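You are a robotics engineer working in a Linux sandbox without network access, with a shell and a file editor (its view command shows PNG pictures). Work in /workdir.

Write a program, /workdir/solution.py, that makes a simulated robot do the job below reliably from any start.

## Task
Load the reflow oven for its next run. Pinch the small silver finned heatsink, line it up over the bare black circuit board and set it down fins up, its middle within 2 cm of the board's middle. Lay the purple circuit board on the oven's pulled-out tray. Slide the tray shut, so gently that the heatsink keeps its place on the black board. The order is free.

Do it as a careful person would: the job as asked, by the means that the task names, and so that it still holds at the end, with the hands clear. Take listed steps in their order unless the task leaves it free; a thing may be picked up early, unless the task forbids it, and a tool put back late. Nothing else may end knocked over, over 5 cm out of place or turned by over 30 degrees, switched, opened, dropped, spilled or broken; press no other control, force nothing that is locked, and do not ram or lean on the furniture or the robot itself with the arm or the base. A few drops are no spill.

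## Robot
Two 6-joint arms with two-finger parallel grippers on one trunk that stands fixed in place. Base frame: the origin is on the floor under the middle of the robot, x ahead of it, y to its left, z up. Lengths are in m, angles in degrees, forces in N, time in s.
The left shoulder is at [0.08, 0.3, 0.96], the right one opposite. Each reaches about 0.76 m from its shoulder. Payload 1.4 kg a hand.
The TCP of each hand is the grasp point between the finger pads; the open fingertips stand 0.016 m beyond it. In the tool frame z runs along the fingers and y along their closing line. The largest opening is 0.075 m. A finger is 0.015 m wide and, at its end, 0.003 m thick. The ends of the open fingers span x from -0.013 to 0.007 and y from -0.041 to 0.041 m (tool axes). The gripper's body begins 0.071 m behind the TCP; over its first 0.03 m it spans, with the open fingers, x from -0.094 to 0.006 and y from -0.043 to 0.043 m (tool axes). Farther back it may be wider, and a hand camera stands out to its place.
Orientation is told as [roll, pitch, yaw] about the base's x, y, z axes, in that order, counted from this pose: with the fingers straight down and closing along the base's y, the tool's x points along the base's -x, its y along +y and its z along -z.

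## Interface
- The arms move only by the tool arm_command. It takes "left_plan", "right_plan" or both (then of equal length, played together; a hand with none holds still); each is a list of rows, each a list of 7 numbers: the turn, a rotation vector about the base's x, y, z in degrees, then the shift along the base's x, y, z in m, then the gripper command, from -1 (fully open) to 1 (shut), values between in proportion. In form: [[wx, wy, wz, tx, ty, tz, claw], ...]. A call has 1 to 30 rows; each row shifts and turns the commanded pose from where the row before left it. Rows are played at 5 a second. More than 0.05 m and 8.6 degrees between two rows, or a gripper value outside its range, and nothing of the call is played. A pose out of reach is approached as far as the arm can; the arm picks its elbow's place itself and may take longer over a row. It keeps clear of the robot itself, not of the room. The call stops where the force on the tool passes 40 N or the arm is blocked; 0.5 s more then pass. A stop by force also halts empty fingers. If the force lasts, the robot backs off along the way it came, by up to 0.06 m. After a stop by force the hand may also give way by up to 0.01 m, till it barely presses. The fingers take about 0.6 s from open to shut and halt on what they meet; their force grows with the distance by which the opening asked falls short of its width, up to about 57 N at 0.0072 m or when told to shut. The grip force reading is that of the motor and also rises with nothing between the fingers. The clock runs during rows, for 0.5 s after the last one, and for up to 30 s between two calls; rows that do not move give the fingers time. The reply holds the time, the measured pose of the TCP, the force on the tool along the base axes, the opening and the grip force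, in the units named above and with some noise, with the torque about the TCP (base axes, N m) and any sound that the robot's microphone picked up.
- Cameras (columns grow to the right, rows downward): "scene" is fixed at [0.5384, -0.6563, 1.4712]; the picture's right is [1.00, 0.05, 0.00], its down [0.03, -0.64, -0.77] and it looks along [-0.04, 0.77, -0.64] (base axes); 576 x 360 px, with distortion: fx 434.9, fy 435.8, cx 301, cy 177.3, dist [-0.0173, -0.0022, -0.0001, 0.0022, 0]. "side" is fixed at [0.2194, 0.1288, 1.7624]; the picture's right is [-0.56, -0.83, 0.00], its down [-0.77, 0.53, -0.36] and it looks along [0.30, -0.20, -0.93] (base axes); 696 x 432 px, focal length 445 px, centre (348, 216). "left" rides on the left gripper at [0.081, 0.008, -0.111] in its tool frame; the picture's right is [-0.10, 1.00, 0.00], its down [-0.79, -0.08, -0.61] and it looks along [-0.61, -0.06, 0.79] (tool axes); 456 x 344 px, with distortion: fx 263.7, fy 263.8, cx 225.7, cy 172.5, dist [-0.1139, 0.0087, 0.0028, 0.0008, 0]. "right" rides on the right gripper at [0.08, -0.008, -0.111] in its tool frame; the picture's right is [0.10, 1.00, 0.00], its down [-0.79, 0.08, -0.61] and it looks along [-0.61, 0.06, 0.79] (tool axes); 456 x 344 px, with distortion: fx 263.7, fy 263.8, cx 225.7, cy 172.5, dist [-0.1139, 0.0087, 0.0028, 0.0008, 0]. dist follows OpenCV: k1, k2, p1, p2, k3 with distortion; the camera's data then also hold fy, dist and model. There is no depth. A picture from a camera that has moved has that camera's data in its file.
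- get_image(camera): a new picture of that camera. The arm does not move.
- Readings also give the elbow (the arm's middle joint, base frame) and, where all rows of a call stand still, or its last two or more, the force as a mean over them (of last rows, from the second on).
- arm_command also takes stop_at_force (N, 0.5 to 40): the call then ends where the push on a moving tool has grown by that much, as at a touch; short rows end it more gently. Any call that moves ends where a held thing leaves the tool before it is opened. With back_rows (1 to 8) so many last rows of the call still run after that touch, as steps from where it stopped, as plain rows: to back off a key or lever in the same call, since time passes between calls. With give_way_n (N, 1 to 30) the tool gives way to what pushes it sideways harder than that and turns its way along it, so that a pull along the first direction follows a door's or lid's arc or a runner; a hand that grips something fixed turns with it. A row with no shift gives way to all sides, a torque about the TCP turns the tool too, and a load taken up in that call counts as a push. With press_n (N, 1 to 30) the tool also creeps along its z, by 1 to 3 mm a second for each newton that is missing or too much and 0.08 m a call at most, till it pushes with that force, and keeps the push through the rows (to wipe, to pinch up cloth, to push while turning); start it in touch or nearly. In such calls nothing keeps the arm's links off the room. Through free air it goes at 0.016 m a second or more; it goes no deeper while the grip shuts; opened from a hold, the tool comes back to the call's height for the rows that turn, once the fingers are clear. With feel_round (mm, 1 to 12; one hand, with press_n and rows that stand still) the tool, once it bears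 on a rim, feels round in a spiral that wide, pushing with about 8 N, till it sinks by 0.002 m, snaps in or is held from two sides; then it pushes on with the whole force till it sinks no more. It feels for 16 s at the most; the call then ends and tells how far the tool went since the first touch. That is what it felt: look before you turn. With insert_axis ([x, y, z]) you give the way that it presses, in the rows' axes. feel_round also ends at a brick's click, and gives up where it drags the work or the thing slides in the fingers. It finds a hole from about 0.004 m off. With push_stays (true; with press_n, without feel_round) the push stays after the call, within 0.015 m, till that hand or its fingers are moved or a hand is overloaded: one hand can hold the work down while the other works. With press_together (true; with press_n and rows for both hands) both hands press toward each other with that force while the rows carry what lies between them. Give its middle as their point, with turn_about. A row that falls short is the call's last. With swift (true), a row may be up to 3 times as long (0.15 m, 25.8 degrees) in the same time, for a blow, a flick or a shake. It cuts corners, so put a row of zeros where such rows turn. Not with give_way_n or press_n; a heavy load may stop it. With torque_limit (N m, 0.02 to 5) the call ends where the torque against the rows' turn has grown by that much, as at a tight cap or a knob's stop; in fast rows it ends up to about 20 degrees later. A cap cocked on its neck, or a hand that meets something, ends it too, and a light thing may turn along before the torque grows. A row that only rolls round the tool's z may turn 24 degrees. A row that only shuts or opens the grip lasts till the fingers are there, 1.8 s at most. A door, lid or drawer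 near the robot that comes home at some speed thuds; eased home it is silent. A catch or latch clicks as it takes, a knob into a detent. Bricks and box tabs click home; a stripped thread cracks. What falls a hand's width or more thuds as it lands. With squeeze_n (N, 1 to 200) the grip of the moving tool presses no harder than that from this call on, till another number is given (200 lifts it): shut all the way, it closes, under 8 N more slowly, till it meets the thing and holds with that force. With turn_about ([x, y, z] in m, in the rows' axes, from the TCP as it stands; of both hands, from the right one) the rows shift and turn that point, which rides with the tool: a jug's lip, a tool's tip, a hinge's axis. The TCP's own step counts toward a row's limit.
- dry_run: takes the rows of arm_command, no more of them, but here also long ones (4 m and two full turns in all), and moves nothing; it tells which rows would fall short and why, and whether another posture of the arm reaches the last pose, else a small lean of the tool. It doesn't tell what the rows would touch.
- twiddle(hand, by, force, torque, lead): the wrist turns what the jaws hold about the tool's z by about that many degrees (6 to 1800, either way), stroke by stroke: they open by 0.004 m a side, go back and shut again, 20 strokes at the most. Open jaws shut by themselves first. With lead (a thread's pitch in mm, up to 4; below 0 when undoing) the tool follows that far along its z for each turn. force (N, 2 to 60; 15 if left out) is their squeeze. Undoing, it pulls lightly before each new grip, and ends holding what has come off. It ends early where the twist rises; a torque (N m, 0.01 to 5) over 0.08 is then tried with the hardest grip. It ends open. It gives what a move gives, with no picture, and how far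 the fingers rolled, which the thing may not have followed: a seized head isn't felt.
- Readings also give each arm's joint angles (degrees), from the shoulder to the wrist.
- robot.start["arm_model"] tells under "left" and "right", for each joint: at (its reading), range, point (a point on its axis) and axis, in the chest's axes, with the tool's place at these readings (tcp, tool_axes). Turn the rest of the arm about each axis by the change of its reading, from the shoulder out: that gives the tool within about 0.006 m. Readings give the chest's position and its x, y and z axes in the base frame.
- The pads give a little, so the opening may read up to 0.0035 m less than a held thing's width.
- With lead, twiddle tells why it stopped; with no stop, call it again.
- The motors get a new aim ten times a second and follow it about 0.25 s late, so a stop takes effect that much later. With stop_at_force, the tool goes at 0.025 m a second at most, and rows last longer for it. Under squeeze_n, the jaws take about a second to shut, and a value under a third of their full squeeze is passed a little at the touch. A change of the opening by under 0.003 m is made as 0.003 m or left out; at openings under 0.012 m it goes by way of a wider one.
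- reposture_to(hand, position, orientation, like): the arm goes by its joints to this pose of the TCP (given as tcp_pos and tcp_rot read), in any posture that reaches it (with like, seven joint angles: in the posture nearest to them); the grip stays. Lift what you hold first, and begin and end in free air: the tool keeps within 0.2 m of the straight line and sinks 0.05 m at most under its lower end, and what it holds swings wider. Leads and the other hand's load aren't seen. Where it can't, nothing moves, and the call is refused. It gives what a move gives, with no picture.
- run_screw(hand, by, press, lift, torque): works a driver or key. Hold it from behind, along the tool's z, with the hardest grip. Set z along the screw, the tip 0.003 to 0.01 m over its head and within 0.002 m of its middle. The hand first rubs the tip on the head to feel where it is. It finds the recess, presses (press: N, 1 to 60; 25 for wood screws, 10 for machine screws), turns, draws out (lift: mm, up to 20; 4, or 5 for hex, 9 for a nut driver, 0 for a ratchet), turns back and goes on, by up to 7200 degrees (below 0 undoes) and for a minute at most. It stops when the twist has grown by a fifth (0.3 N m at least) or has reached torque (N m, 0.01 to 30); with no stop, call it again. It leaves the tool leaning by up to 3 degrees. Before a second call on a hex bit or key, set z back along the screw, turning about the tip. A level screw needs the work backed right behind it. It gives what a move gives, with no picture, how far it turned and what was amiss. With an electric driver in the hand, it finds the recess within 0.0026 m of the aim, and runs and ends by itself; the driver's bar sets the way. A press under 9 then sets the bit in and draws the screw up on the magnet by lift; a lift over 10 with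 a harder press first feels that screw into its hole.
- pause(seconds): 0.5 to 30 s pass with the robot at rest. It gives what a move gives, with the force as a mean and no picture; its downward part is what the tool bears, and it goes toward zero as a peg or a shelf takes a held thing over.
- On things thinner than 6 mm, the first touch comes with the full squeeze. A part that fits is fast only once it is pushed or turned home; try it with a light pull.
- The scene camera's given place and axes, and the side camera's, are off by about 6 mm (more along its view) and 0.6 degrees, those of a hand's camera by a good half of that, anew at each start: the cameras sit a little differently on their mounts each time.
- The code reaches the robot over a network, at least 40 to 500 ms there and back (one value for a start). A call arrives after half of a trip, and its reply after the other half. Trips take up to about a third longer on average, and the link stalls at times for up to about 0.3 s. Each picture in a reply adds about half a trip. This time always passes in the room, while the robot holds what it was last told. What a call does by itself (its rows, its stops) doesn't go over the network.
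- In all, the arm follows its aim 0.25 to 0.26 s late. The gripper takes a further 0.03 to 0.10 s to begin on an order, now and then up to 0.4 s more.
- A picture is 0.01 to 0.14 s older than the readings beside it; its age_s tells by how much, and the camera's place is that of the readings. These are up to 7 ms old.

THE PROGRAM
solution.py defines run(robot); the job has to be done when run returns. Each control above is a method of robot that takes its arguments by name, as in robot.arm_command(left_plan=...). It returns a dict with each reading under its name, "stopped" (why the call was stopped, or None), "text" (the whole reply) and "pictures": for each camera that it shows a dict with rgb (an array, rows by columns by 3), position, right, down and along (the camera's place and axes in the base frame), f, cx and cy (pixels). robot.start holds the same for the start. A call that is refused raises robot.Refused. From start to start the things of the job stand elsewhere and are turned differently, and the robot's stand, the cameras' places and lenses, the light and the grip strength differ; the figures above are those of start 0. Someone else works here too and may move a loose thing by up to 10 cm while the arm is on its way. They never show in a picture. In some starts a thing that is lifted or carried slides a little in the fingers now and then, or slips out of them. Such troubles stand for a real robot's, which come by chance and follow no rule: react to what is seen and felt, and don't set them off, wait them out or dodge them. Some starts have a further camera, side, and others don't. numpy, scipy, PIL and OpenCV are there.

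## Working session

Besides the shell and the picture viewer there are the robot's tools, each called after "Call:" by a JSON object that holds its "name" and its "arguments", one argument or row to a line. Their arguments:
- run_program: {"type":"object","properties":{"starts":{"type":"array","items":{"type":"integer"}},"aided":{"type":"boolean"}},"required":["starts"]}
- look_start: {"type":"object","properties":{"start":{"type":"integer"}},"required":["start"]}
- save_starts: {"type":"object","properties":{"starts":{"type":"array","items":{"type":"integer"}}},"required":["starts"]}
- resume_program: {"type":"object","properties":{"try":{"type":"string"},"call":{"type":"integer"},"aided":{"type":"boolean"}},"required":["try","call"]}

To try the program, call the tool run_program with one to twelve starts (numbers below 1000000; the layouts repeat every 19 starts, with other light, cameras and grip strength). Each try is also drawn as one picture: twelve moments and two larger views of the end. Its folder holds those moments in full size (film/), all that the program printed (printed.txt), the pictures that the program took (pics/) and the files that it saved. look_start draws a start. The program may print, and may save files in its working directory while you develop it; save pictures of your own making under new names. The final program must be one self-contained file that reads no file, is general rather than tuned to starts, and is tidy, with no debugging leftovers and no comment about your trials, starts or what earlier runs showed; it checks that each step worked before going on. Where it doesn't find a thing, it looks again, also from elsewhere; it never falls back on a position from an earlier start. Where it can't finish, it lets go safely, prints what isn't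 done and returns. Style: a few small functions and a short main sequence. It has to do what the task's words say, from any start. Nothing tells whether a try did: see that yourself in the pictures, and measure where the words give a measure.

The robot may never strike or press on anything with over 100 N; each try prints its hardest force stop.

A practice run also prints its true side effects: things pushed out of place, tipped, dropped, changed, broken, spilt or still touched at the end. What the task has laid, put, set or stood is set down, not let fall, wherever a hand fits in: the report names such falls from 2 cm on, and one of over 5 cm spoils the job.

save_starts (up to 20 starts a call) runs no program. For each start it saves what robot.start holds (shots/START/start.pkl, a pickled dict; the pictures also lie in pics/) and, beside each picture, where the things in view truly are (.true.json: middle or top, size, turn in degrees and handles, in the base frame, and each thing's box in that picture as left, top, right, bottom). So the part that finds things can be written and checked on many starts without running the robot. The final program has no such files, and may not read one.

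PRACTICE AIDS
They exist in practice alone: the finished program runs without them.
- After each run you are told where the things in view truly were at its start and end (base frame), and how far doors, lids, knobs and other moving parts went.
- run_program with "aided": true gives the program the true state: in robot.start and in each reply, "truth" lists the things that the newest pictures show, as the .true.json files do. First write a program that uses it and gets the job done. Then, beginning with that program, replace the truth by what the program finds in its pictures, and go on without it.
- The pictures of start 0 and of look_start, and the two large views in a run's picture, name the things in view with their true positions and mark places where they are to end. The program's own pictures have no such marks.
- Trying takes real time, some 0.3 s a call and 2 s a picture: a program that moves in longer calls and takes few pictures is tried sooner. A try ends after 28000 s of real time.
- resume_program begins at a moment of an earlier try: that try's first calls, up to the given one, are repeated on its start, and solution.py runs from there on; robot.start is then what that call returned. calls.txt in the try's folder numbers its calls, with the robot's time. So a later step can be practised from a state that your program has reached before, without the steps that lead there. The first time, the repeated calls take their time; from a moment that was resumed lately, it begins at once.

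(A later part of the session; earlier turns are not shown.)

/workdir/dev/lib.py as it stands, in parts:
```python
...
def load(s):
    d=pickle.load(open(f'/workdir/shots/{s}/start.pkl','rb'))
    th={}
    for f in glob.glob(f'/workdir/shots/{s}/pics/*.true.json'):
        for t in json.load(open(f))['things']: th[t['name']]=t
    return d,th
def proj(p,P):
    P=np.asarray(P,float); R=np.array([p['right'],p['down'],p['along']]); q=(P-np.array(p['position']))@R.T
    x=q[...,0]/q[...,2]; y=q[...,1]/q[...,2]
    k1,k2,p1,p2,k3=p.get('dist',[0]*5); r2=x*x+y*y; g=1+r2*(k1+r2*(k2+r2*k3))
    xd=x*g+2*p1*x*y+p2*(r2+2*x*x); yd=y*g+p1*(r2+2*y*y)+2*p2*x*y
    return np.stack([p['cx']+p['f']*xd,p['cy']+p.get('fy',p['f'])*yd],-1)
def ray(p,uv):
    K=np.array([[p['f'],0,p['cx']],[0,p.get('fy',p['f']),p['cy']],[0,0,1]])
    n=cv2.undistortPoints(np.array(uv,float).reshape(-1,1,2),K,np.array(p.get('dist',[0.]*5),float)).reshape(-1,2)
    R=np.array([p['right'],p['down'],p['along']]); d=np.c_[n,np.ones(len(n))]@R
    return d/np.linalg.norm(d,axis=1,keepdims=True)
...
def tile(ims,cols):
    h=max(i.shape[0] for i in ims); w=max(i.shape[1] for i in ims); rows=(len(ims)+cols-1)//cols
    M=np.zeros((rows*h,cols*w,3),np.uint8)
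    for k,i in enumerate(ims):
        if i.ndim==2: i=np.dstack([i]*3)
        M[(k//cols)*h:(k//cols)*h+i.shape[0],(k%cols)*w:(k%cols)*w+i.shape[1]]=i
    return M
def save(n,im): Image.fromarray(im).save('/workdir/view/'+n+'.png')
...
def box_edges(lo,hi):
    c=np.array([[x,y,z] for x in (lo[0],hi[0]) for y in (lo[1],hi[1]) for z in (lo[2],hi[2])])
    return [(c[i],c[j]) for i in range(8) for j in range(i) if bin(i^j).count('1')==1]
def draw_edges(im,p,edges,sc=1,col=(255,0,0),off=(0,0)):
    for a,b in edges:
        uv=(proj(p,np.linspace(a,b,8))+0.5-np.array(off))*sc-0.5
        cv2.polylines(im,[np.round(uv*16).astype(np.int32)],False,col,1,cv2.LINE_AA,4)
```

View /workdir/view/a.png

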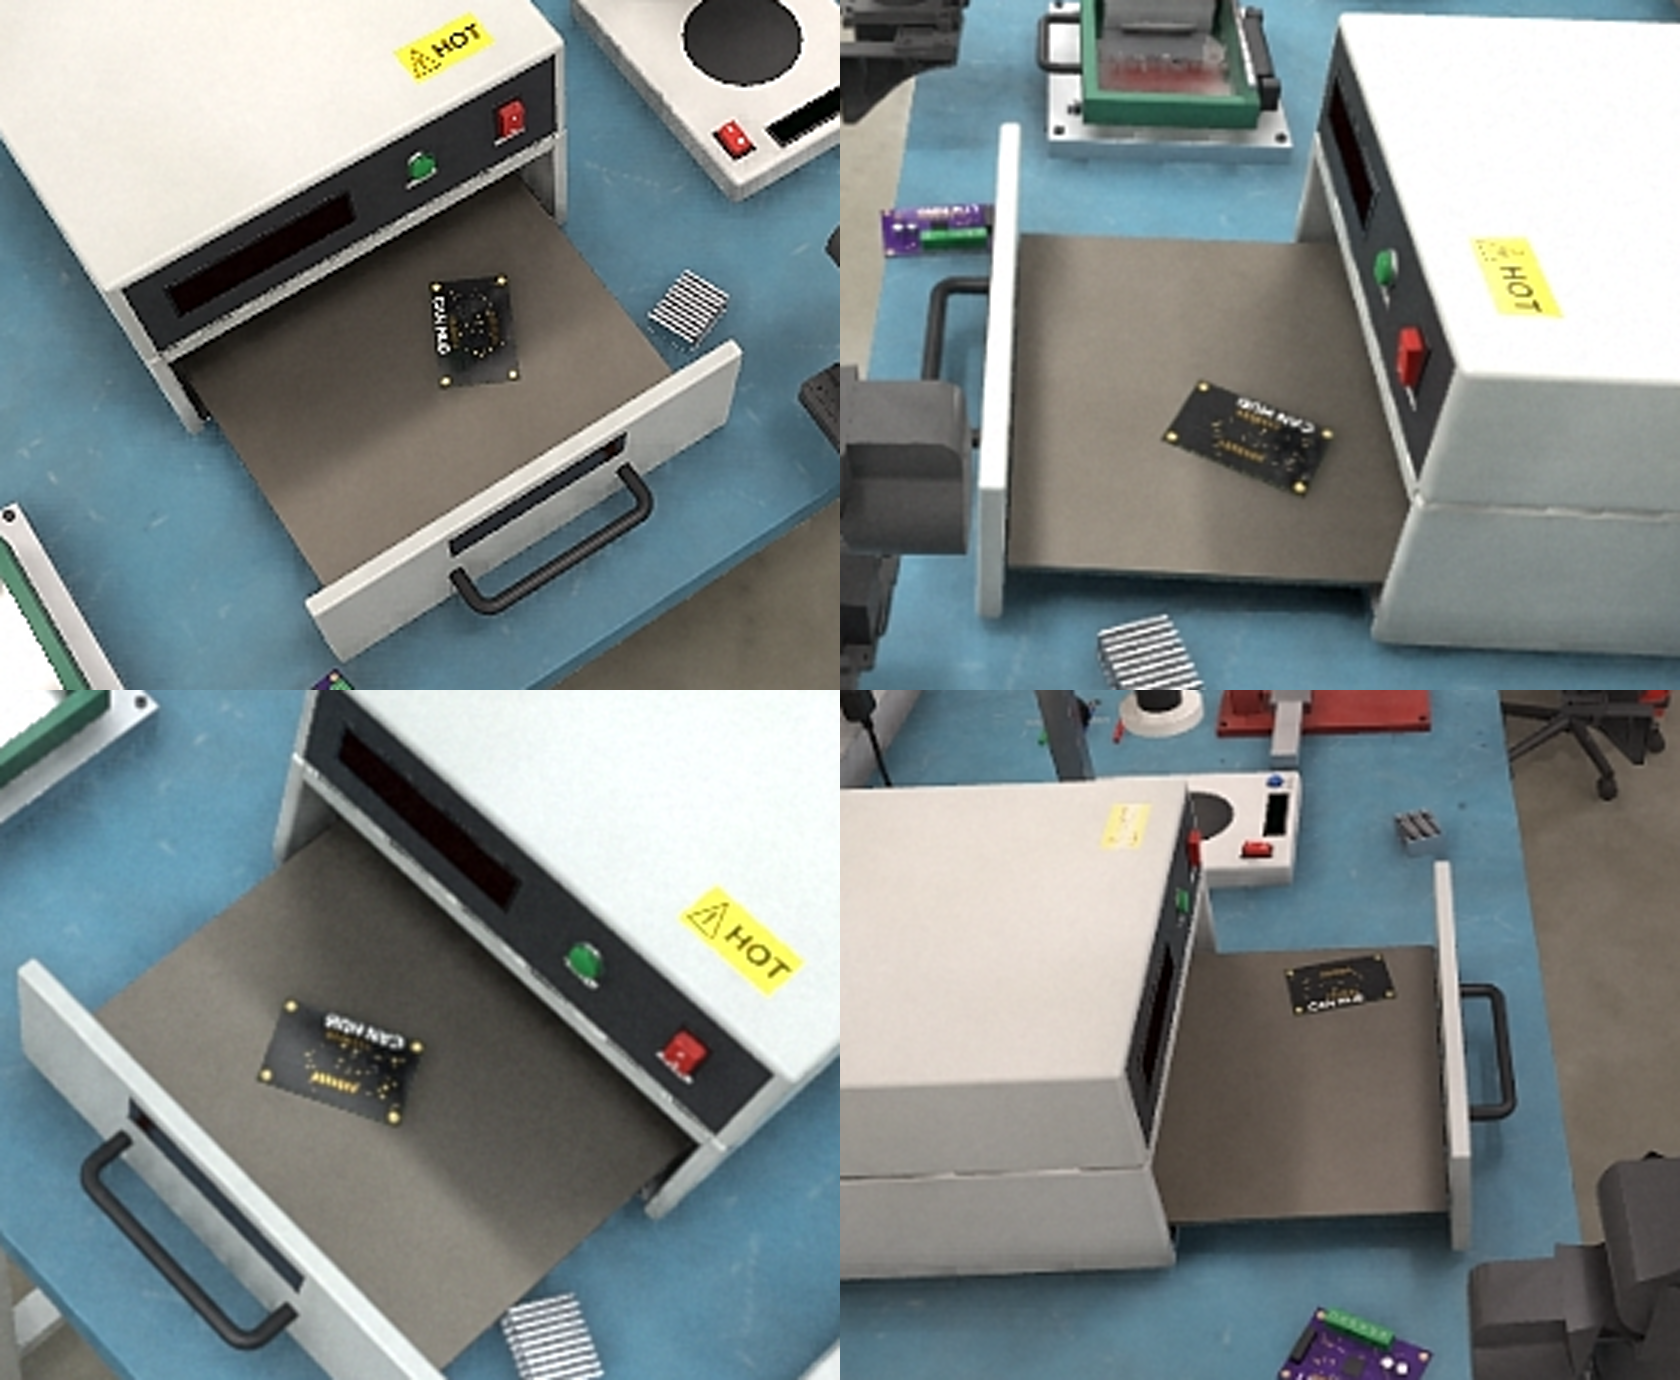

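```bash
cd /workdir; cat > dev/tri.py <<'EOF'
from lib import *
d,th=load(0); A=d['pictures']['side']; B=d['pictures']['scene']; t=np.array(th['reflow oven tray']['top']); t[2]=0
def tri(a,b):
    a=(np.array(a)+.5)/3-.5+[154,29]; b=(np.array(b)+.5-[840,0])/3-.5+[258,86]
    M=np.zeros((3,3)); v=np.zeros(3)
    for p,u in((A,a),(B,b)):
        r=ray(p,u)[0]; Q=np.eye(3)-np.outer(r,r); M+=Q; v+=Q@p['position']
    return (np.linalg.solve(M,v)-t).round(4)
print('panel top L front',tri((307,603),(1003,125)))
print('panel top R front',tri((742,352),(981,487)))
print('panel top R back',tri((733,341),(1003,487)))
print('panel bot R front',tri((726,423),(978,614)))
print('oven top L',tri((108,290),(1340,17)))
print('oven top R',tri((563,42),(1460,374)))
print('oven seam R',tri((567,131),(1418,500)))
print('oven bot R',tri((565,220),(1374,636)))
print('green',tri((421,164),(1386,266)), 'true',np.array([.732,-.1,1.022])-t)
print('bb',tri((476,331),(1248,436)),'true',np.array([.683,-.096,.888])-t)
print('handle L', tri((485,608),(940,287)))
EOF
cd dev; python3 tri.py
```

```text
panel top L front [-0.1084  0.164   0.9727]
panel top R front [-0.1123 -0.1674  0.9703]
panel top R back [-0.1016 -0.1672  0.9704]
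panel bot R front [-0.1127 -0.1677  0.8647]
oven top L [0.1042 0.1666 1.0599]
oven top R [ 0.1041 -0.1673  1.061 ]
oven seam R [ 0.1031 -0.1682  0.9742]
oven bot R [ 0.1055 -0.1684  0.8619]
green [ 0.0993 -0.0497  1.0273] true [ 0.092 -0.05   1.022]
bb [ 0.0454 -0.0478  0.8899] true [ 0.043 -0.046  0.888]
handle L [-0.1485  0.0654  0.9044]
```

```bash
cd /workdir/dev; cat >> lib.py <<'EOF'
from scipy.spatial.transform import Rotation as Rot
R0=np.diag([-1.,1,-1])
def toolR(rpy): return Rot.from_euler('xyz',rpy,degrees=True).as_matrix()@R0
EOF
python3 -c "
from lib import *
ims=[]
for s,c,h in ((0,'scene','right'),(10,'scene','right'),(12,'scene','left'),(4,'scene','right'),(0,'side','right'),(13,'scene','right')):
    d,th=load(s); p=d['pictures'][c]; t=np.array(d[h+'_tcp_pos']); R=toolR(d[h+'_tcp_rot'])
    u=proj(p,t+R@[-0.02,0,-0.1]).astype(int); x0=max(0,u[0]-100); y0=max(0,u[1]-100)
    im=cv2.resize(p['rgb'][y0:y0+200,x0:x0+200],None,fx=3,fy=3,interpolation=cv2.INTER_CUBIC)
    im=(255*(im/255.)**0.6).astype(np.uint8)
    E=box_edges([-.094,-.043,-.101],[.006,.043,-.071])+box_edges([-.013,-.041,.0],[.007,.041,.016])+box_edges([.08,-.009,-.112],[.082,-.007,-.110])
    draw_edges(im,p,[(t+R@a,t+R@b) for a,b in E],3,off=(x0,y0))
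    ims.append(im)
save('a',tile(ims,3))
"
```

```text
(no output)
```

View /workdir/view/a.png

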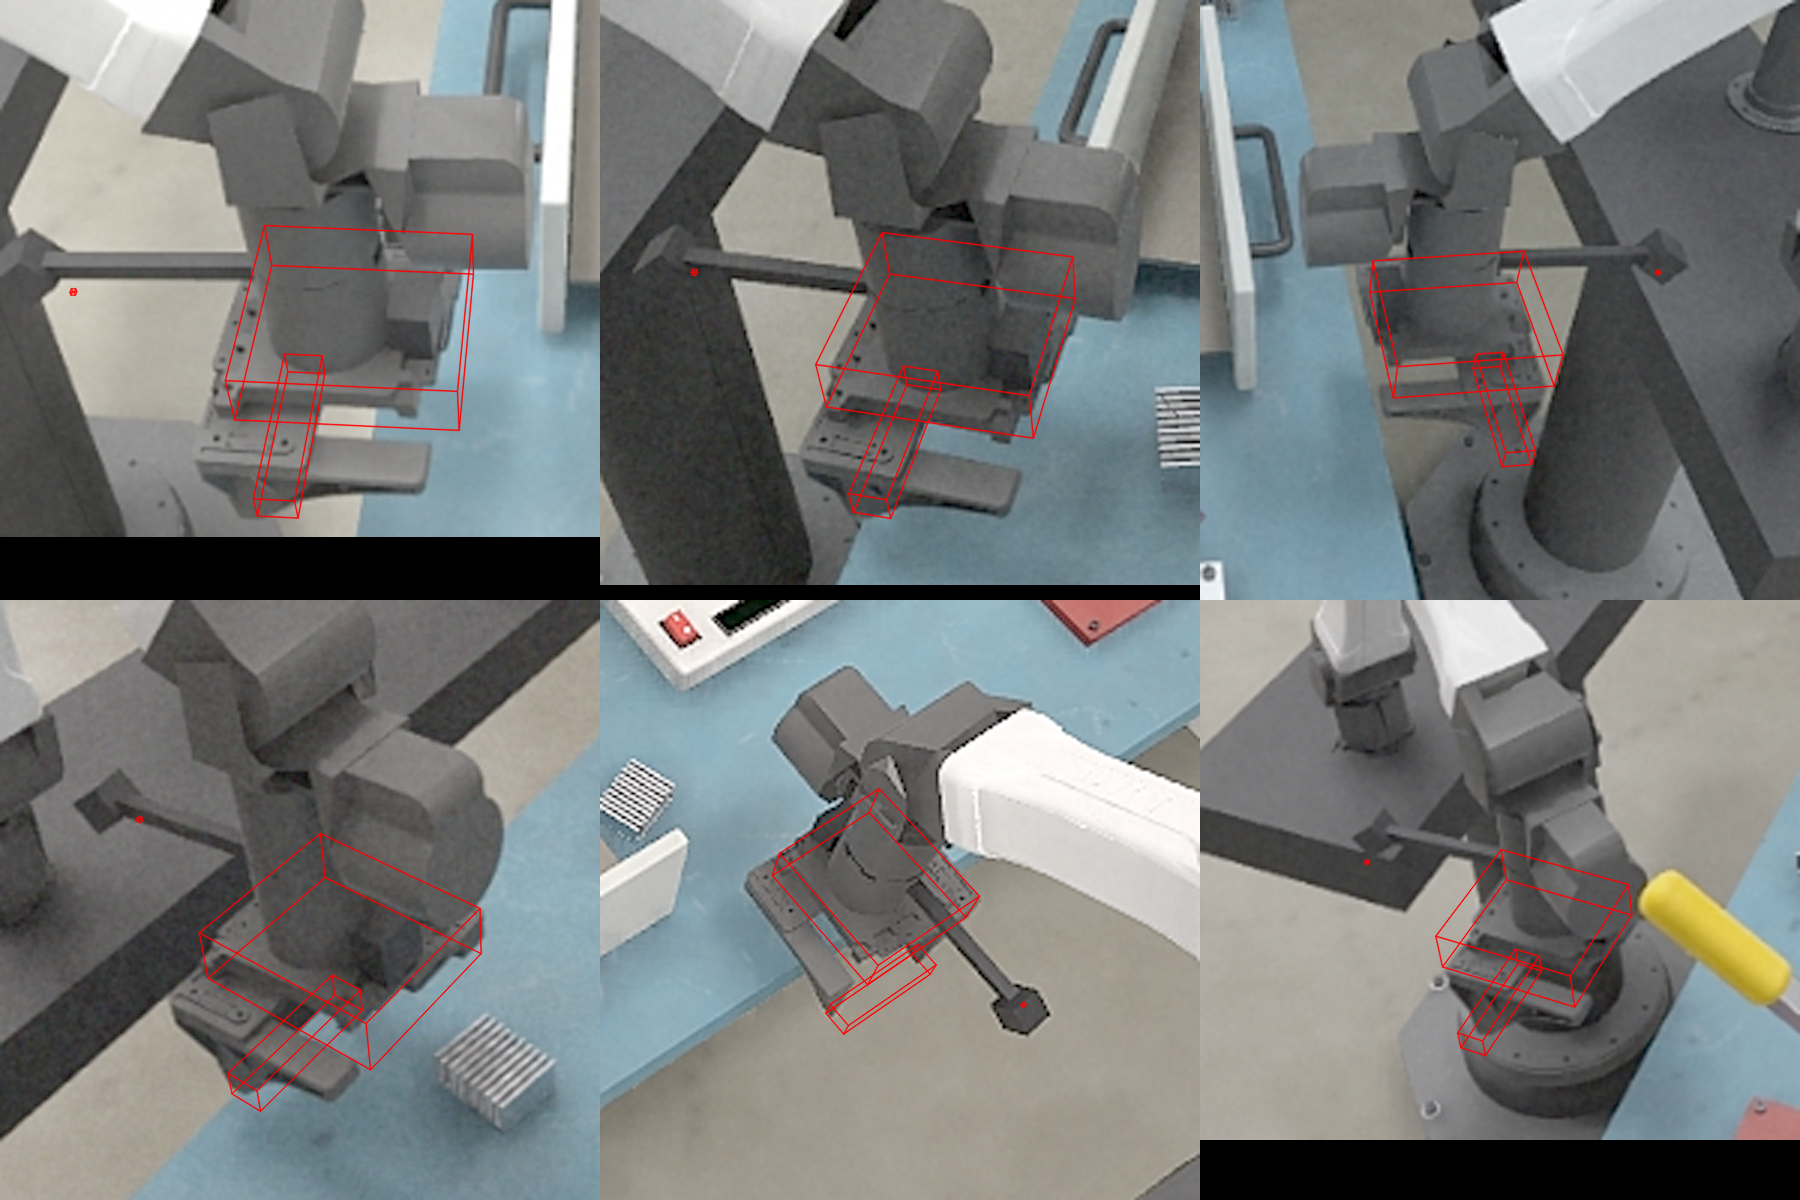

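```bash
cd /workdir/dev; cat > kin.py <<'EOF'
from lib import *
L1=np.hypot(0.1186,0.2359); L2=np.hypot(0.2421,0.0706)
def poseR(yaw,pitch):
    yaw,pitch=np.broadcast_arrays(yaw,pitch)
    return Rot.from_euler('ZY',np.stack([yaw.ravel(),-pitch.ravel()],-1),degrees=True).as_matrix()@R0
def ik(side,P,R):
    """side +1 left -1 right; returns slack(m), q's, points"""
    base=np.array([0.06,0.3*side,0.96])
    W=P+R@np.array([-0.044,0,-0.166])
    v=W-base; az=np.arctan2(v[:,1],v[:,0]); e=np.stack([np.cos(az),np.sin(az),0*az],-1); n=np.stack([-np.sin(az),np.cos(az),0*az],-1)
    z=R[:,:,2]; lat=(z*n).sum(1); d=z-lat[:,None]*n; d/=np.linalg.norm(d,axis=1,keepdims=True)
    Wp=W-0.074*d; S=base+0.02*e; u=Wp-S; r=(u*e).sum(1); h=u[:,2]; D=np.hypot(r,h)
    slack=L1+L2-D; Dc=np.minimum(D,L1+L2-1e-6)
    a1=np.arctan2(r,h)-np.arccos((L1**2+Dc**2-L2**2)/(2*L1*Dc)); bend=np.pi-np.arccos((L1**2+L2**2-Dc**2)/(2*L1*L2))
    wp=np.arctan2((d*e).sum(1),d[:,2]); wp=np.where(wp<-1,wp+2*np.pi,wp)
    q5=np.degrees(wp-a1-bend)-13.65
    m=np.cross(d,n)  # axis of yaw joint, pointing to the motor
    xt=-R[:,:,0]
    roll=np.degrees(np.arctan2((np.cross(m,xt)*z).sum(1),(m*xt).sum(1)))
    El=S+L1*(np.sin(a1)[:,None]*e+np.cos(a1)[:,None]*np.array([0,0,1]))
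    return slack,np.stack([np.degrees(az),np.degrees(a1),np.degrees(bend)+13.7,q5,np.degrees(np.arcsin(lat)),roll],-1),W,Wp,m,El
def sdf(P,lo,hi):
    q=np.maximum(np.array(lo)-P,P-np.array(hi)); return np.linalg.norm(np.maximum(q,0),axis=-1)+np.minimum(q.max(-1),0)
def hand_pts(side,op,cam=True):
    pts=[];g=np.linspace
    for x in g(-.094,.006,6):
        for y in g(-.043,.043,5):
            for z in(-.071,-.1): pts.append((x,y,z,0))
    for s in(1,-1):
        for x in g(-.08,.006,5):
            for z in(-.07,-.055): pts.append((x,s*(op/2+.033),z,0))
    for z in g(-.1,-.2,6): pts.append((-.044,0,z,.031))
    if cam:
        for x in g(-.01,.08,10): pts.append((x,.008*side,-.121,.007))
        pts.append((.089,.008*side,-.121,.016))
    return np.array(pts)
def clear(side,P,R,boxes,op,cam=True):
    slack,q,W,Wp,m,El=ik(side,P,R); H=hand_pts(side,op,cam)
    Q=P[:,None]+np.einsum('nij,kj->nki',R,H[:,:3]); rad=H[:,3]
    Q=np.concatenate([Q,(W+.065*m)[:,None],(W+.04*m)[:,None],Wp[:,None]],1); rad=np.r_[rad,.036,.036,.04]
    c=np.min([(sdf(Q,lo,hi)-rad).min(1) for lo,hi in boxes],0)
    return c,slack,q
def world(t):
    x,y=t[0],t[1]
    return [((x+.096,y-.167,.85),(x+.45,y+.167,1.056)),((x-.115,y-.167,.86),(x-.102,y+.167,.967)),((x-.11,y-.148,.86),(x+.2,y+.148,.886)),((x-.157,y-.07,.894),(x-.11,y+.07,.906)),((x-.2,-2,.7),(2,2,.85))]
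if __name__=='__main__':
    print(ik(1,np.array([[0.3965, 0.2999, .8851]]),poseR(np.array([0.]),0))[:2])
    Y,T=np.meshgrid(np.arange(-120,121,3.),np.arange(-45,75,2.)); Y=Y.ravel();T=T.ravel(); R=poseR(Y,T)
    for s in range(19):
        d,th=load(s); t=np.array(th['reflow oven tray']['top']); bb=np.array(th['bare bus board']['centre'])
        out=f'{s:2d} rel {(bb-t)[:2].round(3)}'
        for side,cam in((-1,True),(-1,False),(1,True)):
            P=np.tile([bb[0],bb[1],.910],(len(R),1))-R[:,:,2]*[1,1,0]*.016
            c,sl,q=clear(side,P,R,world(t),.05,cam)
            ok=(sl>.004)&(abs(q[:,3])<85)&(abs(q[:,4])<85)&(abs(q[:,5])<115)
            i=np.argmax(np.where(ok,c,-9)); out+=f' | c={c[i]*1000:4.0f} yaw {Y[i]:4.0f} pit {T[i]:3.0f} sl {sl[i]*1000:3.0f}' if ok.any() else ' | none'
        print(out)
EOF
python3 kin.py
```

```text
(array([0.11971196]), array([[-1.50580232e-02,  2.66612364e+01,  9.33582601e+01,
         6.00305035e+01,  0.00000000e+00, -1.50580232e-02]]))
 0 rel [ 0.043 -0.046] | c=  19 yaw   57 pit  63 sl  30 | c=  54 yaw    0 pit  49 sl  16 | c= -16 yaw  -57 pit  73 sl   6
 1 rel [ 0.009 -0.108] | c=  35 yaw   75 pit  57 sl  65 | c=  41 yaw    6 pit  35 sl   5 | c=  31 yaw  -66 pit  45 sl  69
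 2 rel [0.019 0.025] | c=  25 yaw   60 pit  47 sl  12 | c=  36 yaw   69 pit  69 sl  66 | c=  26 yaw  -66 pit  51 sl  30
 3 rel [-0.013  0.017] | c=  20 yaw   81 pit  49 sl   8 | c=  28 yaw   90 pit  73 sl  38 | c=  25 yaw  -87 pit  53 sl   8
 4 rel [0.006 0.016] | c=  32 yaw   72 pit  43 sl  31 | c=  38 yaw   81 pit  67 sl  96 | c=  33 yaw  -72 pit  45 sl 118
 5 rel [ 0.043 -0.006] | c=  15 yaw   45 pit  51 sl  51 | c=  54 yaw    0 pit  49 sl  42 | c=  15 yaw  -45 pit  51 sl  10
 6 rel [ 0.024 -0.011] | c=  22 yaw   57 pit  47 sl  24 | c=  46 yaw    3 pit  41 sl   7 | c=  22 yaw  -57 pit  47 sl  16
 7 rel [-0.031  0.006] | c=   9 yaw    0 pit  41 sl   4 | c=  19 yaw   96 pit  73 sl  22 | c=  29 yaw    0 pit  25 sl   6
 8 rel [-0.037 -0.023] | c=  41 yaw    0 pit  13 sl  13 | c=  41 yaw    0 pit  13 sl  13 | c=  14 yaw  -99 pit  51 sl  11
 9 rel [-0.027 -0.113] | c=  34 yaw   -3 pit  17 sl   8 | c=  45 yaw    0 pit  17 sl   9 | c=  -4 yaw  -24 pit  53 sl   4
10 rel [ 0.011 -0.031] | c=  33 yaw   69 pit  51 sl  33 | c=  43 yaw    6 pit  35 sl   5 | c=  30 yaw  -63 pit  45 sl   5
11 rel [-0.015 -0.1  ] | c=  18 yaw   -3 pit  31 sl   8 | c=  34 yaw    0 pit  31 sl  10 | c=  -6 yaw  -18 pit  65 sl   6
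12 rel [ 0.046 -0.114] | c=  30 yaw   36 pit  59 sl  73 | c=  54 yaw    0 pit  51 sl  26 | c=  15 yaw  -42 pit  51 sl  27
13 rel [ 0.037 -0.026] | c=  10 yaw   63 pit  65 sl   5 | c=  35 yaw   48 pit  65 sl  31 | c=  10 yaw  -48 pit  53 sl   5
14 rel [-0.036 -0.112] | c=  19 yaw    0 pit  29 sl   8 | c=  19 yaw    0 pit  29 sl   8 | c=  -3 yaw  -21 pit  53 sl   8
15 rel [ 0.032 -0.006] | c=  20 yaw   51 pit  49 sl  11 | c=  39 yaw    6 pit  49 sl   5 | c=  20 yaw  -51 pit  49 sl  42
16 rel [-0.029 -0.035] | c=  22 yaw   99 pit  59 sl   6 | c=  25 yaw   99 pit  73 sl  41 | c=  36 yaw    3 pit  13 sl  22
17 rel [ 0.016 -0.052] | c=  34 yaw   66 pit  57 sl  53 | c=  36 yaw   72 pit  69 sl  79 | c=  27 yaw  -60 pit  45 sl  86
18 rel [-0.008 -0.026] | c=  28 yaw   84 pit  55 sl  19 | c=  35 yaw    0 pit  33 sl   5 | c=  21 yaw  -75 pit  47 sl   9
```

```bash
cd /workdir/dev; cat > rig.py <<'EOF'
import pickle, time
import numpy as np
from scipy.spatial.transform import Rotation as Rot
R0=np.diag([-1.,1,-1])
def toolR(rpy): return Rot.from_euler('xyz',rpy,degrees=True).as_matrix()@R0
def aim(yaw,pitch,roll=0): return Rot.from_euler('ZYX',[yaw,-pitch,roll],degrees=True).as_matrix()@R0
LOG=[]
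def keep(tag,r):
    LOG.append((tag,dict(r))); return r
def dump(): pickle.dump(LOG,open('log.pkl','wb'))
class Arm:
    def __init__(s,robot,h):
        s.robot=robot; s.h=h; s.r=robot.start; s.claw=-1; s.sync()
    def sync(s): s.p=np.array(s.r[s.h+'_tcp_pos']); s.R=toolR(s.r[s.h+'_tcp_rot'])
    def show(s,tag):
        r=s.r;h=s.h; e=np.array(r[h+'_tcp_pos'])-s.p; er=Rot.from_matrix(toolR(r[h+'_tcp_rot'])@s.R.T).as_rotvec(degrees=True)
        print(tag,h,'t',r['t'],'pos',r[h+'_tcp_pos'],'err',(e*1000).round(1),er.round(1),'F',r[h+'_contact_force'],'op',r[h+'_opening'],'q',r[h+'_joint angles'],r['stopped'],list(r.get('pictures',{})))
    def go(s,p,R=None,claw=None,step=0.03,ang=7,hold=1,tag='',**kw):
        R=s.R if R is None else R; p=np.array(p,float)
        if claw is not None: s.claw=claw
        w=Rot.from_matrix(R@s.R.T).as_rotvec(degrees=True); d=p-s.p
        n=max(1,int(np.ceil(max(np.linalg.norm(d)/step,np.linalg.norm(w)/ang))))
        rows=[[*map(float,w/n),*map(float,d/n),s.claw]]*n+[[0]*6+[s.claw]]*hold
        for i in range(0,len(rows),30):
            s.r=keep(tag,s.robot.arm_command(**{s.h+'_plan':rows[i:i+30]},**kw))
            if s.r['stopped']: break
        s.p,s.R=p,R; s.show(tag)
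        if s.r['stopped']: print(s.r['text']); s.sync()
        return s.r
    def pic(s,cam=None,tag=''): return keep(tag,s.robot.get_image(camera=cam or s.h))
EOF
cat > e1.py <<'EOF'
def run(robot):
    keep('start',robot.start)
    print([a for a in dir(robot) if not a.startswith('_')])
    L,Rr=Arm(robot,'left'),Arm(robot,'right')
    r=L.go(L.p+[0,0,.2],tag='up'); print(r['text']); print(list(r))
    Rr.go(Rr.p+[0,0,.2],tag='up')
    for i in range(3): Rr.go(Rr.p,tag='still')
    Rr.go([.33,-.25,1.05],aim(0,0),tag='side')
    L.go([.33,.0,1.12],aim(-90,42),tag='Lview'); L.pic(tag='sideview')
    Rr.go([.37,-.27,1.05],aim(90,0),tag='front'); L.pic(tag='frontview')
    Rr.go(Rr.p,claw=0,hold=3,tag='half'); L.pic(tag='frontview_half')
    Rr.go(Rr.p,claw=1,hold=3,tag='shut'); L.pic(tag='frontview_shut')
    L.go([.4,.3,1.1],aim(0,0),tag='Lback')
    Rr.go([.45,-.3,1.05],aim(0,0),claw=-1,tag='look')
    Rr.go([.66,-.22,1.0],aim(15,75),tag='pitch')
    Rr.go([.66,-.22,.94],tag='down')
    Rr.go([.66,-.22,.88],tag='touch',step=.005,stop_at_force=8); Rr.pic('scene','touch')
    Rr.go([.66,-.22,1.0],tag='up')
    dump()
EOF
cat rig.py e1.py > ../solution.py
```

```text
(no output)
```

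Call:
{"name": "run_program", "arguments": {
  "starts": [13],
  "aided": true
}}

```text
start 13: the program ran to its end; ended at 34 s after 21 calls; force stops 1, the hardest at 41 N; side effects: none; picture: runs/002_start13/film.png
truly, at the start (base frame, m): heatsink middle [0.513, -0.324, 0.861], turned -30.0 degrees; bare bus board middle [0.677, 0.024, 0.887], turned -117.0 degrees; lighting board middle [0.604, 0.242, 0.857], turned -59.0 degrees; reflow oven tray top [0.64, 0.05, 0.886], turned -90.0 degrees; reflow oven drawer middle [0.595, 0.05, 0.899], slid to 0.2 (shut 0.0, open 0.2); stencil printer lid middle [0.653, 0.47, 0.884], turned to -0.0 degrees (shut 0.0, open 100.0); crimper lever middle [0.603, -0.6, 1.033], turned to -38.0 degrees (shut -38.0, open 2.0); stencil squeegee middle [0.669, 0.54, 0.913], slid to 0.0 (shut 0.0, open 0.14); inspection microscope save button middle [0.705, -0.39, 0.883], slid to -0.0 (shut 0.0, open 0.003); silicone mat middle [0.57, -0.88, 0.852], turned -90.0 degrees
truly, at the end (base frame, m): heatsink middle [0.513, -0.324, 0.861], turned -30.0 degrees; bare bus board middle [0.677, 0.024, 0.887], turned -117.0 degrees; lighting board middle [0.604, 0.242, 0.857], turned -59.0 degrees; reflow oven tray top [0.64, 0.05, 0.886], turned -90.0 degrees; reflow oven drawer middle [0.595, 0.05, 0.899], slid to 0.2 (shut 0.0, open 0.2); inspection microscope  switch middle [0.715, -0.262, 0.885], turned to -7.0 degrees (shut -7.0, open 7.0); reflow oven power switch middle [0.734, -0.07, 1.022], turned to -7.0 degrees (shut -7.0, open 7.0); microscope head middle [0.812, -0.33, 1.072], slid to 0.0 (shut 0.0, open 0.03); inspection microscope save button middle [0.705, -0.39, 0.883], slid to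 -0.0 (shut 0.0, open 0.003); inspection microscope middle [0.8, -0.33, 1.015], turned -90.0 degrees; reflow oven start button middle [0.736, 0.0, 1.022], slid to -0.0 (shut 0.0, open 0.003); microscope focus dial middle [0.9, -0.358, 0.99], turned to 0.1 degrees (shut 0.0, open 180.0); stencil printer lid middle [0.653, 0.47, 0.884], turned to -0.0 degrees (shut 0.0, open 100.0); reflow oven middle [0.89, 0.05, 0.955], turned -90.0 degrees; crimper lever middle [0.603, -0.6, 1.033], turned to -38.0 degrees (shut -38.0, open 2.0); stencil squeegee middle [0.669, 0.54, 0.913], slid to 0.0 (shut 0.0, open 0.14)
truly, parts that move: reflow oven drawer slides from 0 (shut) to 200 (open) mm: 200 at the start, 200 to 200 on the way, 200 at the end; stencil printer lid turns from 0 (shut) to 100 (open) degrees: -0 at the start, -0 to -0 on the way, -0 at the end; crimper lever turns from -38 (shut) to 2 (open) degrees: -38 at the start, -38 to -38 on the way, -38 at the end; stencil squeegee slides from 0 (shut) to 140 (open) mm: 0 at the start, 0 to 0 on the way, 0 at the end; inspection microscope save button slides from 0 (shut) to 3 (open) mm: -0 at the start, -0 to -0 on the way, -0 at the end; inspection microscope  switch turns from -7 (shut) to 7 (open) degrees: -7 at the start, -7 to -7 on the way, -7 at the end; reflow oven power switch turns from -7 (shut) to 7 (open) degrees: -7 at the start, -7 to -7 on the way, -7 at the end; reflow oven start button slides from 0 (shut) to 3 (open) mm: -0 at the start, -0 to -0 on the way, -0 at the end
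90.0, -75.8] None []
half right t 18.2 pos [0.3695, -0.2694, 0.9697] err [ -0.5   0.6 -80.3] [-0.1  0.1 -0.6] F [1.2, 0.8, -0.6] op 0.0382 q [13.6, 10.3, 0.0, 95.7, 74.1, 90.0, -75.9] None []
shut right t 20.1 pos [0.37, -0.2693, 0.9693] err [  0.    0.7 -80.7] [ 0.   0.  -0.6] F [3.0, 0.5, 1.6] op 0.0 q [13.6, 10.3, 0.0, 95.8, 73.9, 90.0, -75.9] None []
Lback left t 23.7 pos [0.3938, 0.2782, 1.0245] err [ -6.2 -21.8 -75.5] [-2.8 -3.  -6.7] F [-7.7, 0.0, -5.2] op 0.0749 q [2.9, 22.6, 0.0, 66.7, 87.7, 87.2, -3.7] None []
look right t 27.1 pos [0.4491, -0.2967, 0.9737] err [ -0.9   3.3 -76.3] [-0.1 -0.5  0.8] F [-5.6, 0.1, -3.0] op 0.0749 q [0.5, 38.1, 0.0, 55.1, 86.3, 90.1, -0.2] None []
pitch right t 30.2 pos [0.6609, -0.221, 0.9264] err [  0.9  -1.  -73.6] [ 0.3 -0.4 -1. ] F [-0.5, -0.9, 1.8] op 0.0749 q [5.3, 36.7, 0.0, 101.5, -33.5, 81.5, -2.0] None []
down right t 31.6 pos [0.662, -0.2204, 0.9137] err [  2.   -0.4 -26.3] [ 0.3 -1.1 -0.9] F [-20.1, -3.3, 26.2] op 0.0749 q [5.4, 38.6, 0.0, 102.2, -36.7, 81.5, -2.1] None []
touch right t 32.8 pos [0.6608, -0.2213, 0.9133] err [ 0.8 -1.3 33.3] [ 0.3  0.2 -1.1] F [1.2, 0.3, 0.9] op 0.0749 q [5.3, 38.2, 0.0, 101.8, -34.7, 81.6, -1.9] stopped in row 3 (right hand): the force on the tool passed its limit at 41 N (the readings are from after the stop); the commanded pose is now the measured one []
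t: 32.8
left_tcp_pos: [0.3947, 0.2775, 1.0248]
left_tcp_rot: [-2.6, -3.4, -6.7]
left_contact_force: [-0.7, -0.4, 0.1]
left_wrist_torque: [-0.04, -0.01, 0.01]
left_opening: 0.0749
left_grasp_force: 0.1
left_joint angles: [3.0, 22.6, 0.0, 66.7, 87.5, 87.2, -3.7]
left_elbow: [0.1811, 0.2941, 1.2041]
right_tcp_pos: [0.6608, -0.2213, 0.9133]
right_tcp_rot: [1.3, -74.9, 12.6]
right_contact_force: [1.2, 0.3, 0.9]
right_wrist_torque: [-0.09, 0.32, -0.07]
right_opening: 0.0749
right_grasp_force: 0.1
right_joint angles: [5.3, 38.2, 0.0, 101.8, -34.7, 81.6, -1.9]
right_elbow: [0.2421, -0.283, 1.1671]
right joints allow a turn about the tool's z of: [120.0, -110.0]
chest position: [0.0001, 0.0, 0.96]
chest axes: [[1.0, 0.0, 0.0001], [0.0, 1.0, 0.0], [-0.0001, 0.0, 1.0]]
stops so far: 1, the hardest at 41 N
stopped in row 3 (right hand): the force on the tool passed its limit at 41 N (the readings are from after the stop); the commanded pose is now the measured one
up right t 34.4 pos [0.6604, -0.2212, 0.9899] err [  0.4  -1.2 -10.1] [ 0.1 -0.6  0. ] F [2.4, 0.4, -1.2] op 0.0749 q [5.3, 30.0, 0.0, 96.2, -21.5, 81.6, -1.9] None []
```

```bash
cd /workdir; ls runs/002_start13 runs/002_start13/*/; head -c 5000 runs/002_start13/printed.txt; cat runs/002_start13/calls.txt | cut -c1-200
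```

```text
runs/002_start13:
calls.txt
film
film.png
log.pkl
pics
printed.txt
solution.py

runs/002_start13/film/:
00_0s.png
01_5s.png
02_5s.png
03_13s.png
04_18s.png
05_18s.png
06_24s.png
07_24s.png
08_30s.png
09_33s.png
10_33s.png
11_34s.png

runs/002_start13/pics/:
000_left.json
000_left.png
000_right.json
000_right.png
000_scene.json
000_scene.png
000_side.json
000_side.png
010_left.json
010_left.png
012_left.json
012_left.png
015_left.json
015_left.png
017_left.json
017_left.png
025_scene.json
025_scene.png
['Refused', 'start']
up left t 1.6 pos [0.3957, 0.2977, 1.0073] err [ -1.3   0.4 -78.2] [ 0.   0.4 -0. ] F [-6.8, -0.1, -4.3] op 0.0749 q [0.3, 25.6, 0.0, 67.0, 87.9, 89.7, -0.2] None []
t: 1.6
left_tcp_pos: [0.3957, 0.2977, 1.0073]
left_tcp_rot: [-0.3, 0.4, -0.5]
left_contact_force: [-6.8, -0.1, -4.3]
left_wrist_torque: [0.0, -0.05, 0.01]
left_opening: 0.0749
left_grasp_force: 0.0
left_joint angles: [0.3, 25.6, 0.0, 67.0, 87.9, 89.7, -0.2]
left_elbow: [0.1941, 0.2991, 1.1979]
left hand out of reach, approached as far as the arm can: row 5 (row 5: joint 4 at its end (1 is at the shoulder); short by 0.019 m and 0.0 degrees)
right_tcp_pos: [0.3357, -0.5266, 0.8865]
right_tcp_rot: [-0.8, 0.0, -0.2]
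right_contact_force: [0.3, -0.7, -0.5]
right_wrist_torque: [-0.04, 0.03, -0.03]
right_opening: 0.0749
right_grasp_force: 0.2
right_joint angles: [-35.1, 28.5, 0.0, 90.2, 60.8, 90.7, -34.9]
right_elbow: [0.18, -0.3841, 1.1921]
left joints allow a turn about the tool's z of: [120.0, -120.0]
chest position: [0.0001, -0.0001, 0.9599]
chest axes: [[1.0, 0.0, 0.0], [0.0, 1.0, 0.0], [0.0, 0.0, 1.0]]
['stopped', 'text', 't', 'left_tcp_pos', 'left_tcp_rot', 'left_contact_force', 'left_wrist_torque', 'left_opening', 'left_grasp_force', 'left_joint angles', 'left_elbow', 'left hand out of reach, approached as far as the arm can', 'right_tcp_pos', 'right_tcp_rot', 'right_contact_force', 'right_wrist_torque', 'right_opening', 'right_grasp_force', 'right_joint angles', 'right_elbow', "left joints allow a turn about the tool's z of", 'chest position', 'chest axes', 'truth', 'pictures']
up right t 3.2 pos [0.3353, -0.5254, 1.0073] err [ -0.4   1.2 -79.2] [-0.2 -0.2 -0.1] F [4.1, -1.8, 3.1] op 0.0749 q [-35.0, 27.4, 0.0, 64.2, 87.7, 90.7, -34.7] None []
still right t 4.3 pos [0.3353, -0.5254, 1.0072] err [ -0.4   1.2 -79.3] [-0.2 -0.2 -0.1] F [2.0, 0.5, 0.8] op 0.0749 q [-35.0, 27.4, 0.0, 64.2, 87.7, 90.7, -34.7] None []
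still right t 5.3 pos [0.3353, -0.5254, 1.0072] err [ -0.4   1.2 -79.3] [-0.2 -0.2 -0.1] F [2.0, 0.3, 1.6] op 0.0749 q [-35.0, 27.4, 0.0, 64.2, 87.7, 90.7, -34.7] None []
still right t 6.3 pos [0.3353, -0.5254, 1.0072] err [ -0.4   1.2 -79.3] [-0.2 -0.2 -0.1] F [2.3, -1.1, 0.5] op 0.0749 q [-35.0, 27.4, 0.0, 64.2, 87.7, 90.7, -34.7] None []
side right t 9.2 pos [0.3297, -0.2495, 0.9727] err [ -0.3   0.5 -77.3] [ 0.3 -0.5  0.3] F [0.3, -0.8, -0.8] op 0.0749 q [9.1, 9.5, 0.0, 95.9, 74.1, 89.8, 8.8] None []
Lview left t 12.8 pos [0.3291, 0.0063, 1.0421] err [ -0.9   6.3 -77.9] [0.2 0.5 0.7] F [-3.4, 3.2, -2.7] op 0.0749 q [38.7, 8.7, 0.0, 86.2, 55.8, 58.7, -42.0] None []
front right t 16.4 pos [0.3702, -0.2691, 0.9695] err [  0.2   0.9 -80.5] [-0.  -0.1 -0.6] F [2.8, -0.6, 1.6] op 0.0749 q [13.6, 10.3, 0.0, 95.7, 73.9, 90.0, -75.8] None []
half right t 18.2 pos [0.3695, -0.2694, 0.9697] err [ -0.5   0.6 -80.3] [-0.1  0.1 -0.6] F [1.2, 0.8, -0.6] op 0.0382 q [13.6, 10.3, 0.0, 95.7, 74.1, 90.0, -75.9] None []
shut right t 20.1 pos [0.37, -0.2693, 0.9693] err [  0.    0.7 -80.7] [ 0.   0.  -0.6] F [3.0, 0.5, 1.6] op 0.0 q [13.6, 10.3, 0.0, 95.8, 73.9, 90.0, -75.9] None []
Lback left t 23.7 pos [0.3938, 0.2782, 1.0245] err [ -6.2 -21.8 -75.5] [-2.8 -3.  -6.7] F [-7.7, 0.0, -5.2] op 0.0749 q [2.9, 22.6, 0.0, 66.7, 87.7, 87.2, -3.7] None []
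look right t 27.1 pos [0.4491, -0.2967, 0.9737] err [ -0.9   3.3 -76.3] [-0.1 -0.5  0.8] F [-5.6, 0.1, -3.0] op 0.0749 q [0.5, 38.1, 0.0, 55.1, 86.3, 90.1, -0.2] None []
pitch right t 30.2 pos [0.6609, -0.221, 0.9264] err [  0.9  -1.  -73.6] [ 0.3 -0.4 -1. ] F [-0.5, -0.9, 1.8] op 0.0749 q [5.3, 36.7, 0.0, 101.5, -33.5, 81.5, -2.0] None []
down right t 31.6 pos [0.662, -0.2204, 0.9137] err [  2.   -0.4 -26.3] [ 0.3 -1.1 -0.9] F [-20.1, -3.3, 26.2] op 0.0749 q [5.4, 38.6, 0.0, 102.2, -36.7, 81.5, -2.1] None []
touch right t 32.8 pos [0.6608, -0.2213, 0.9133] err [ 0.8 -1.3 33.3] [ 0.3  0.2 -1.1] F [1.2, 0.3, 0.9] op 0.0749 q [5.3, 38.2, 0.0, 101.8, -34.7, 81.6, -1.9] stopped in row 3 (right hand): the force on the tool passed its limit at 41 N (the readings are from after the stop); the commanded pose is now the measured one []
t: 32.8
left_tcp_pos: [0.3947, 0.2775, 1.0248]
left_tcp_rot: [-2.6, -3.4, -6.7]
left_contact_force: [-0.7, -0.4, 0.1]
left_wrist_torque: [-0.04, -0.01, 0.01]
left_opening: 0.0749
left_grasp_force: 0.1
left_joint angles: [3.0, 22.6, 0.0, 66.7, 87.5, 87.2, -3.7]
left_elbow: [0.1811, 0.2941, 1.2041]
right_tcp_pos: [0.6608, -0.2213, 0.9133]
right_tcp_rot: [1.3, -74.9, 12.6]
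right_contact_force: [1.2, 0.3, 0.9]
right_wrist_torque: [-0.09, 0.32, -0.07]
right_opening: 0.0749
right_grasp_force: 0.1
right_joint angles: [5.3, 38.2, 0.0, 101.8, -34.7, 81.6, -1.9]
right_elbow: [0.2421, -0.283, 1.1671]
right joints allow a turn about the tool's z of: [120.0, -110.0]
chest position: [0.0001, 0.0, 0.96]
chest axes: [[1.0, 0.0, 0.0001], [0.0, 1.0, 0.0], [-0.0001, 0.0, 1.0]]
stops so far: 1, the hardest at 41 N
stopped in row 3 (right hand): the force on the tool passed its limit at1 1.6 s arm_command
2 3.2 s arm_command
3 4.3 s arm_command
4 5.3 s arm_command
5 6.3 s arm_command
6 9.2 s arm_command
7 12.8 s arm_command
8 12.9 s get_image
9 16.4 s arm_command
10 16.6 s get_image
11 18.2 s arm_command
12 18.4 s get_image
13 20.1 s arm_command
14 20.2 s get_image
15 23.7 s arm_command
16 27.1 s arm_command
17 30.2 s arm_command
18 31.6 s arm_command
19 32.8 s arm_command
20 32.9 s get_image
21 34.4 s arm_command
```

View /workdir/runs/002_start13/film.png

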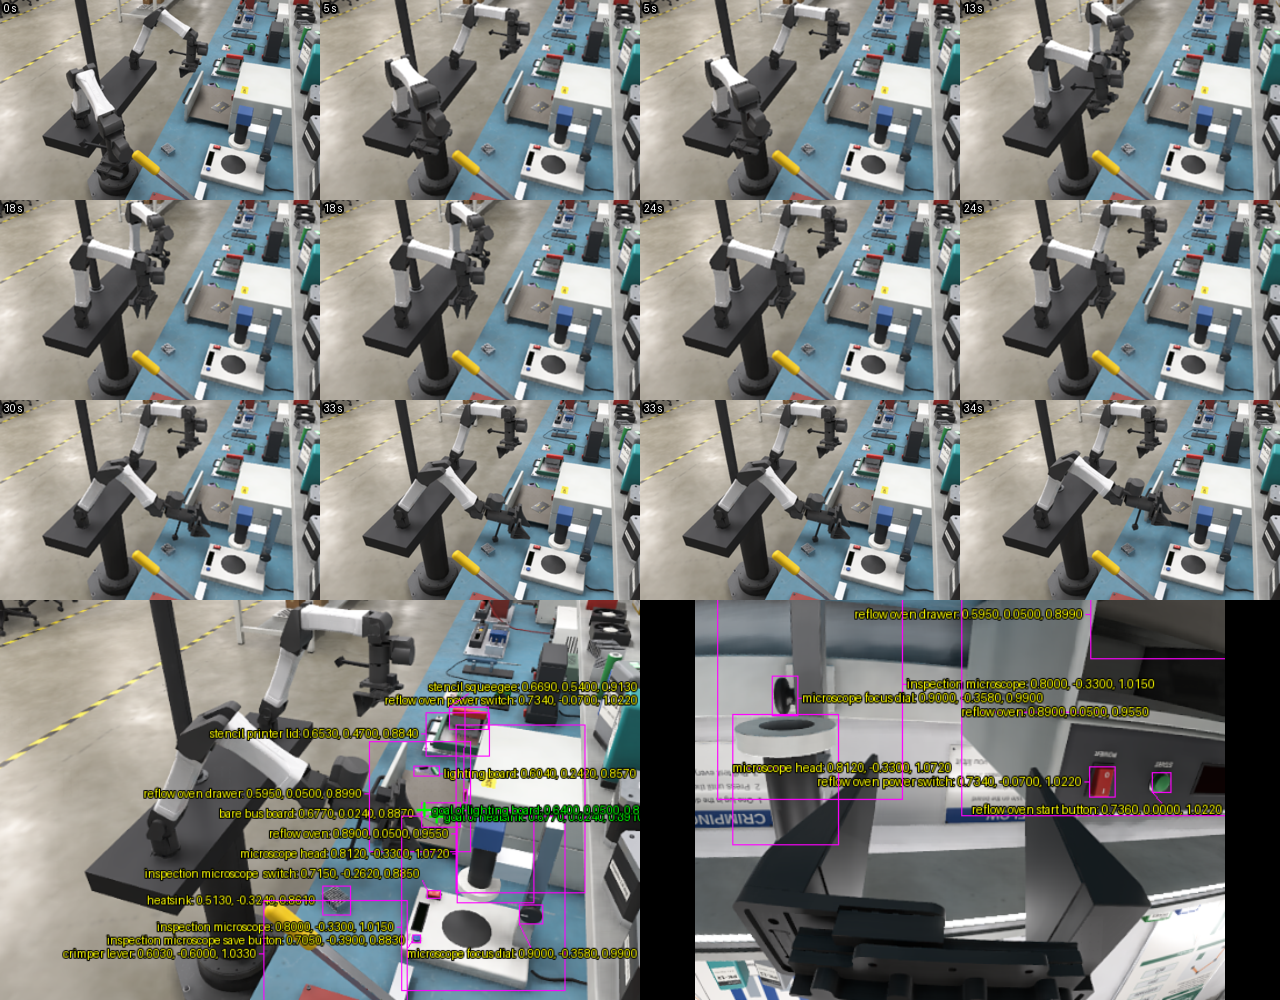

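```bash
cd /workdir/dev; python3 -c "
from lib import *
L=pickle.load(open('../runs/002_start13/log.pkl','rb'))
ims=[]
for tag,r in L:
    if 'view' in tag and r.get('pictures'):
        p=r['pictures']['left']; print(tag,list(r))
        t=np.array(last['right_tcp_pos']); R=toolR(last['right_tcp_rot'])
        im=cv2.resize(p['rgb'],None,fx=2,fy=2,interpolation=cv2.INTER_CUBIC); im=(255*(im/255.)**0.6).astype(np.uint8)
        E=box_edges([-.094,-.043,-.101],[.006,.043,-.071])+box_edges([-.013,-.041,.0],[.007,.041,.016])+box_edges([.08,-.009,-.112],[.082,-.007,-.110])
        draw_edges(im,p,[(t+R@a,t+R@b) for a,b in E],2)
        ims.append(im[::-1,::-1])
    if 'right_tcp_pos' in r: last=r
save('a',tile(ims,2))
"
```

```text
sideview ['stopped', 'text', 'taken', 'truth', 'pictures']
frontview ['stopped', 'text', 'taken', 'truth', 'pictures']
frontview_half ['stopped', 'text', 'taken', 'truth', 'pictures']
frontview_shut ['stopped', 'text', 'taken', 'truth', 'pictures']
```

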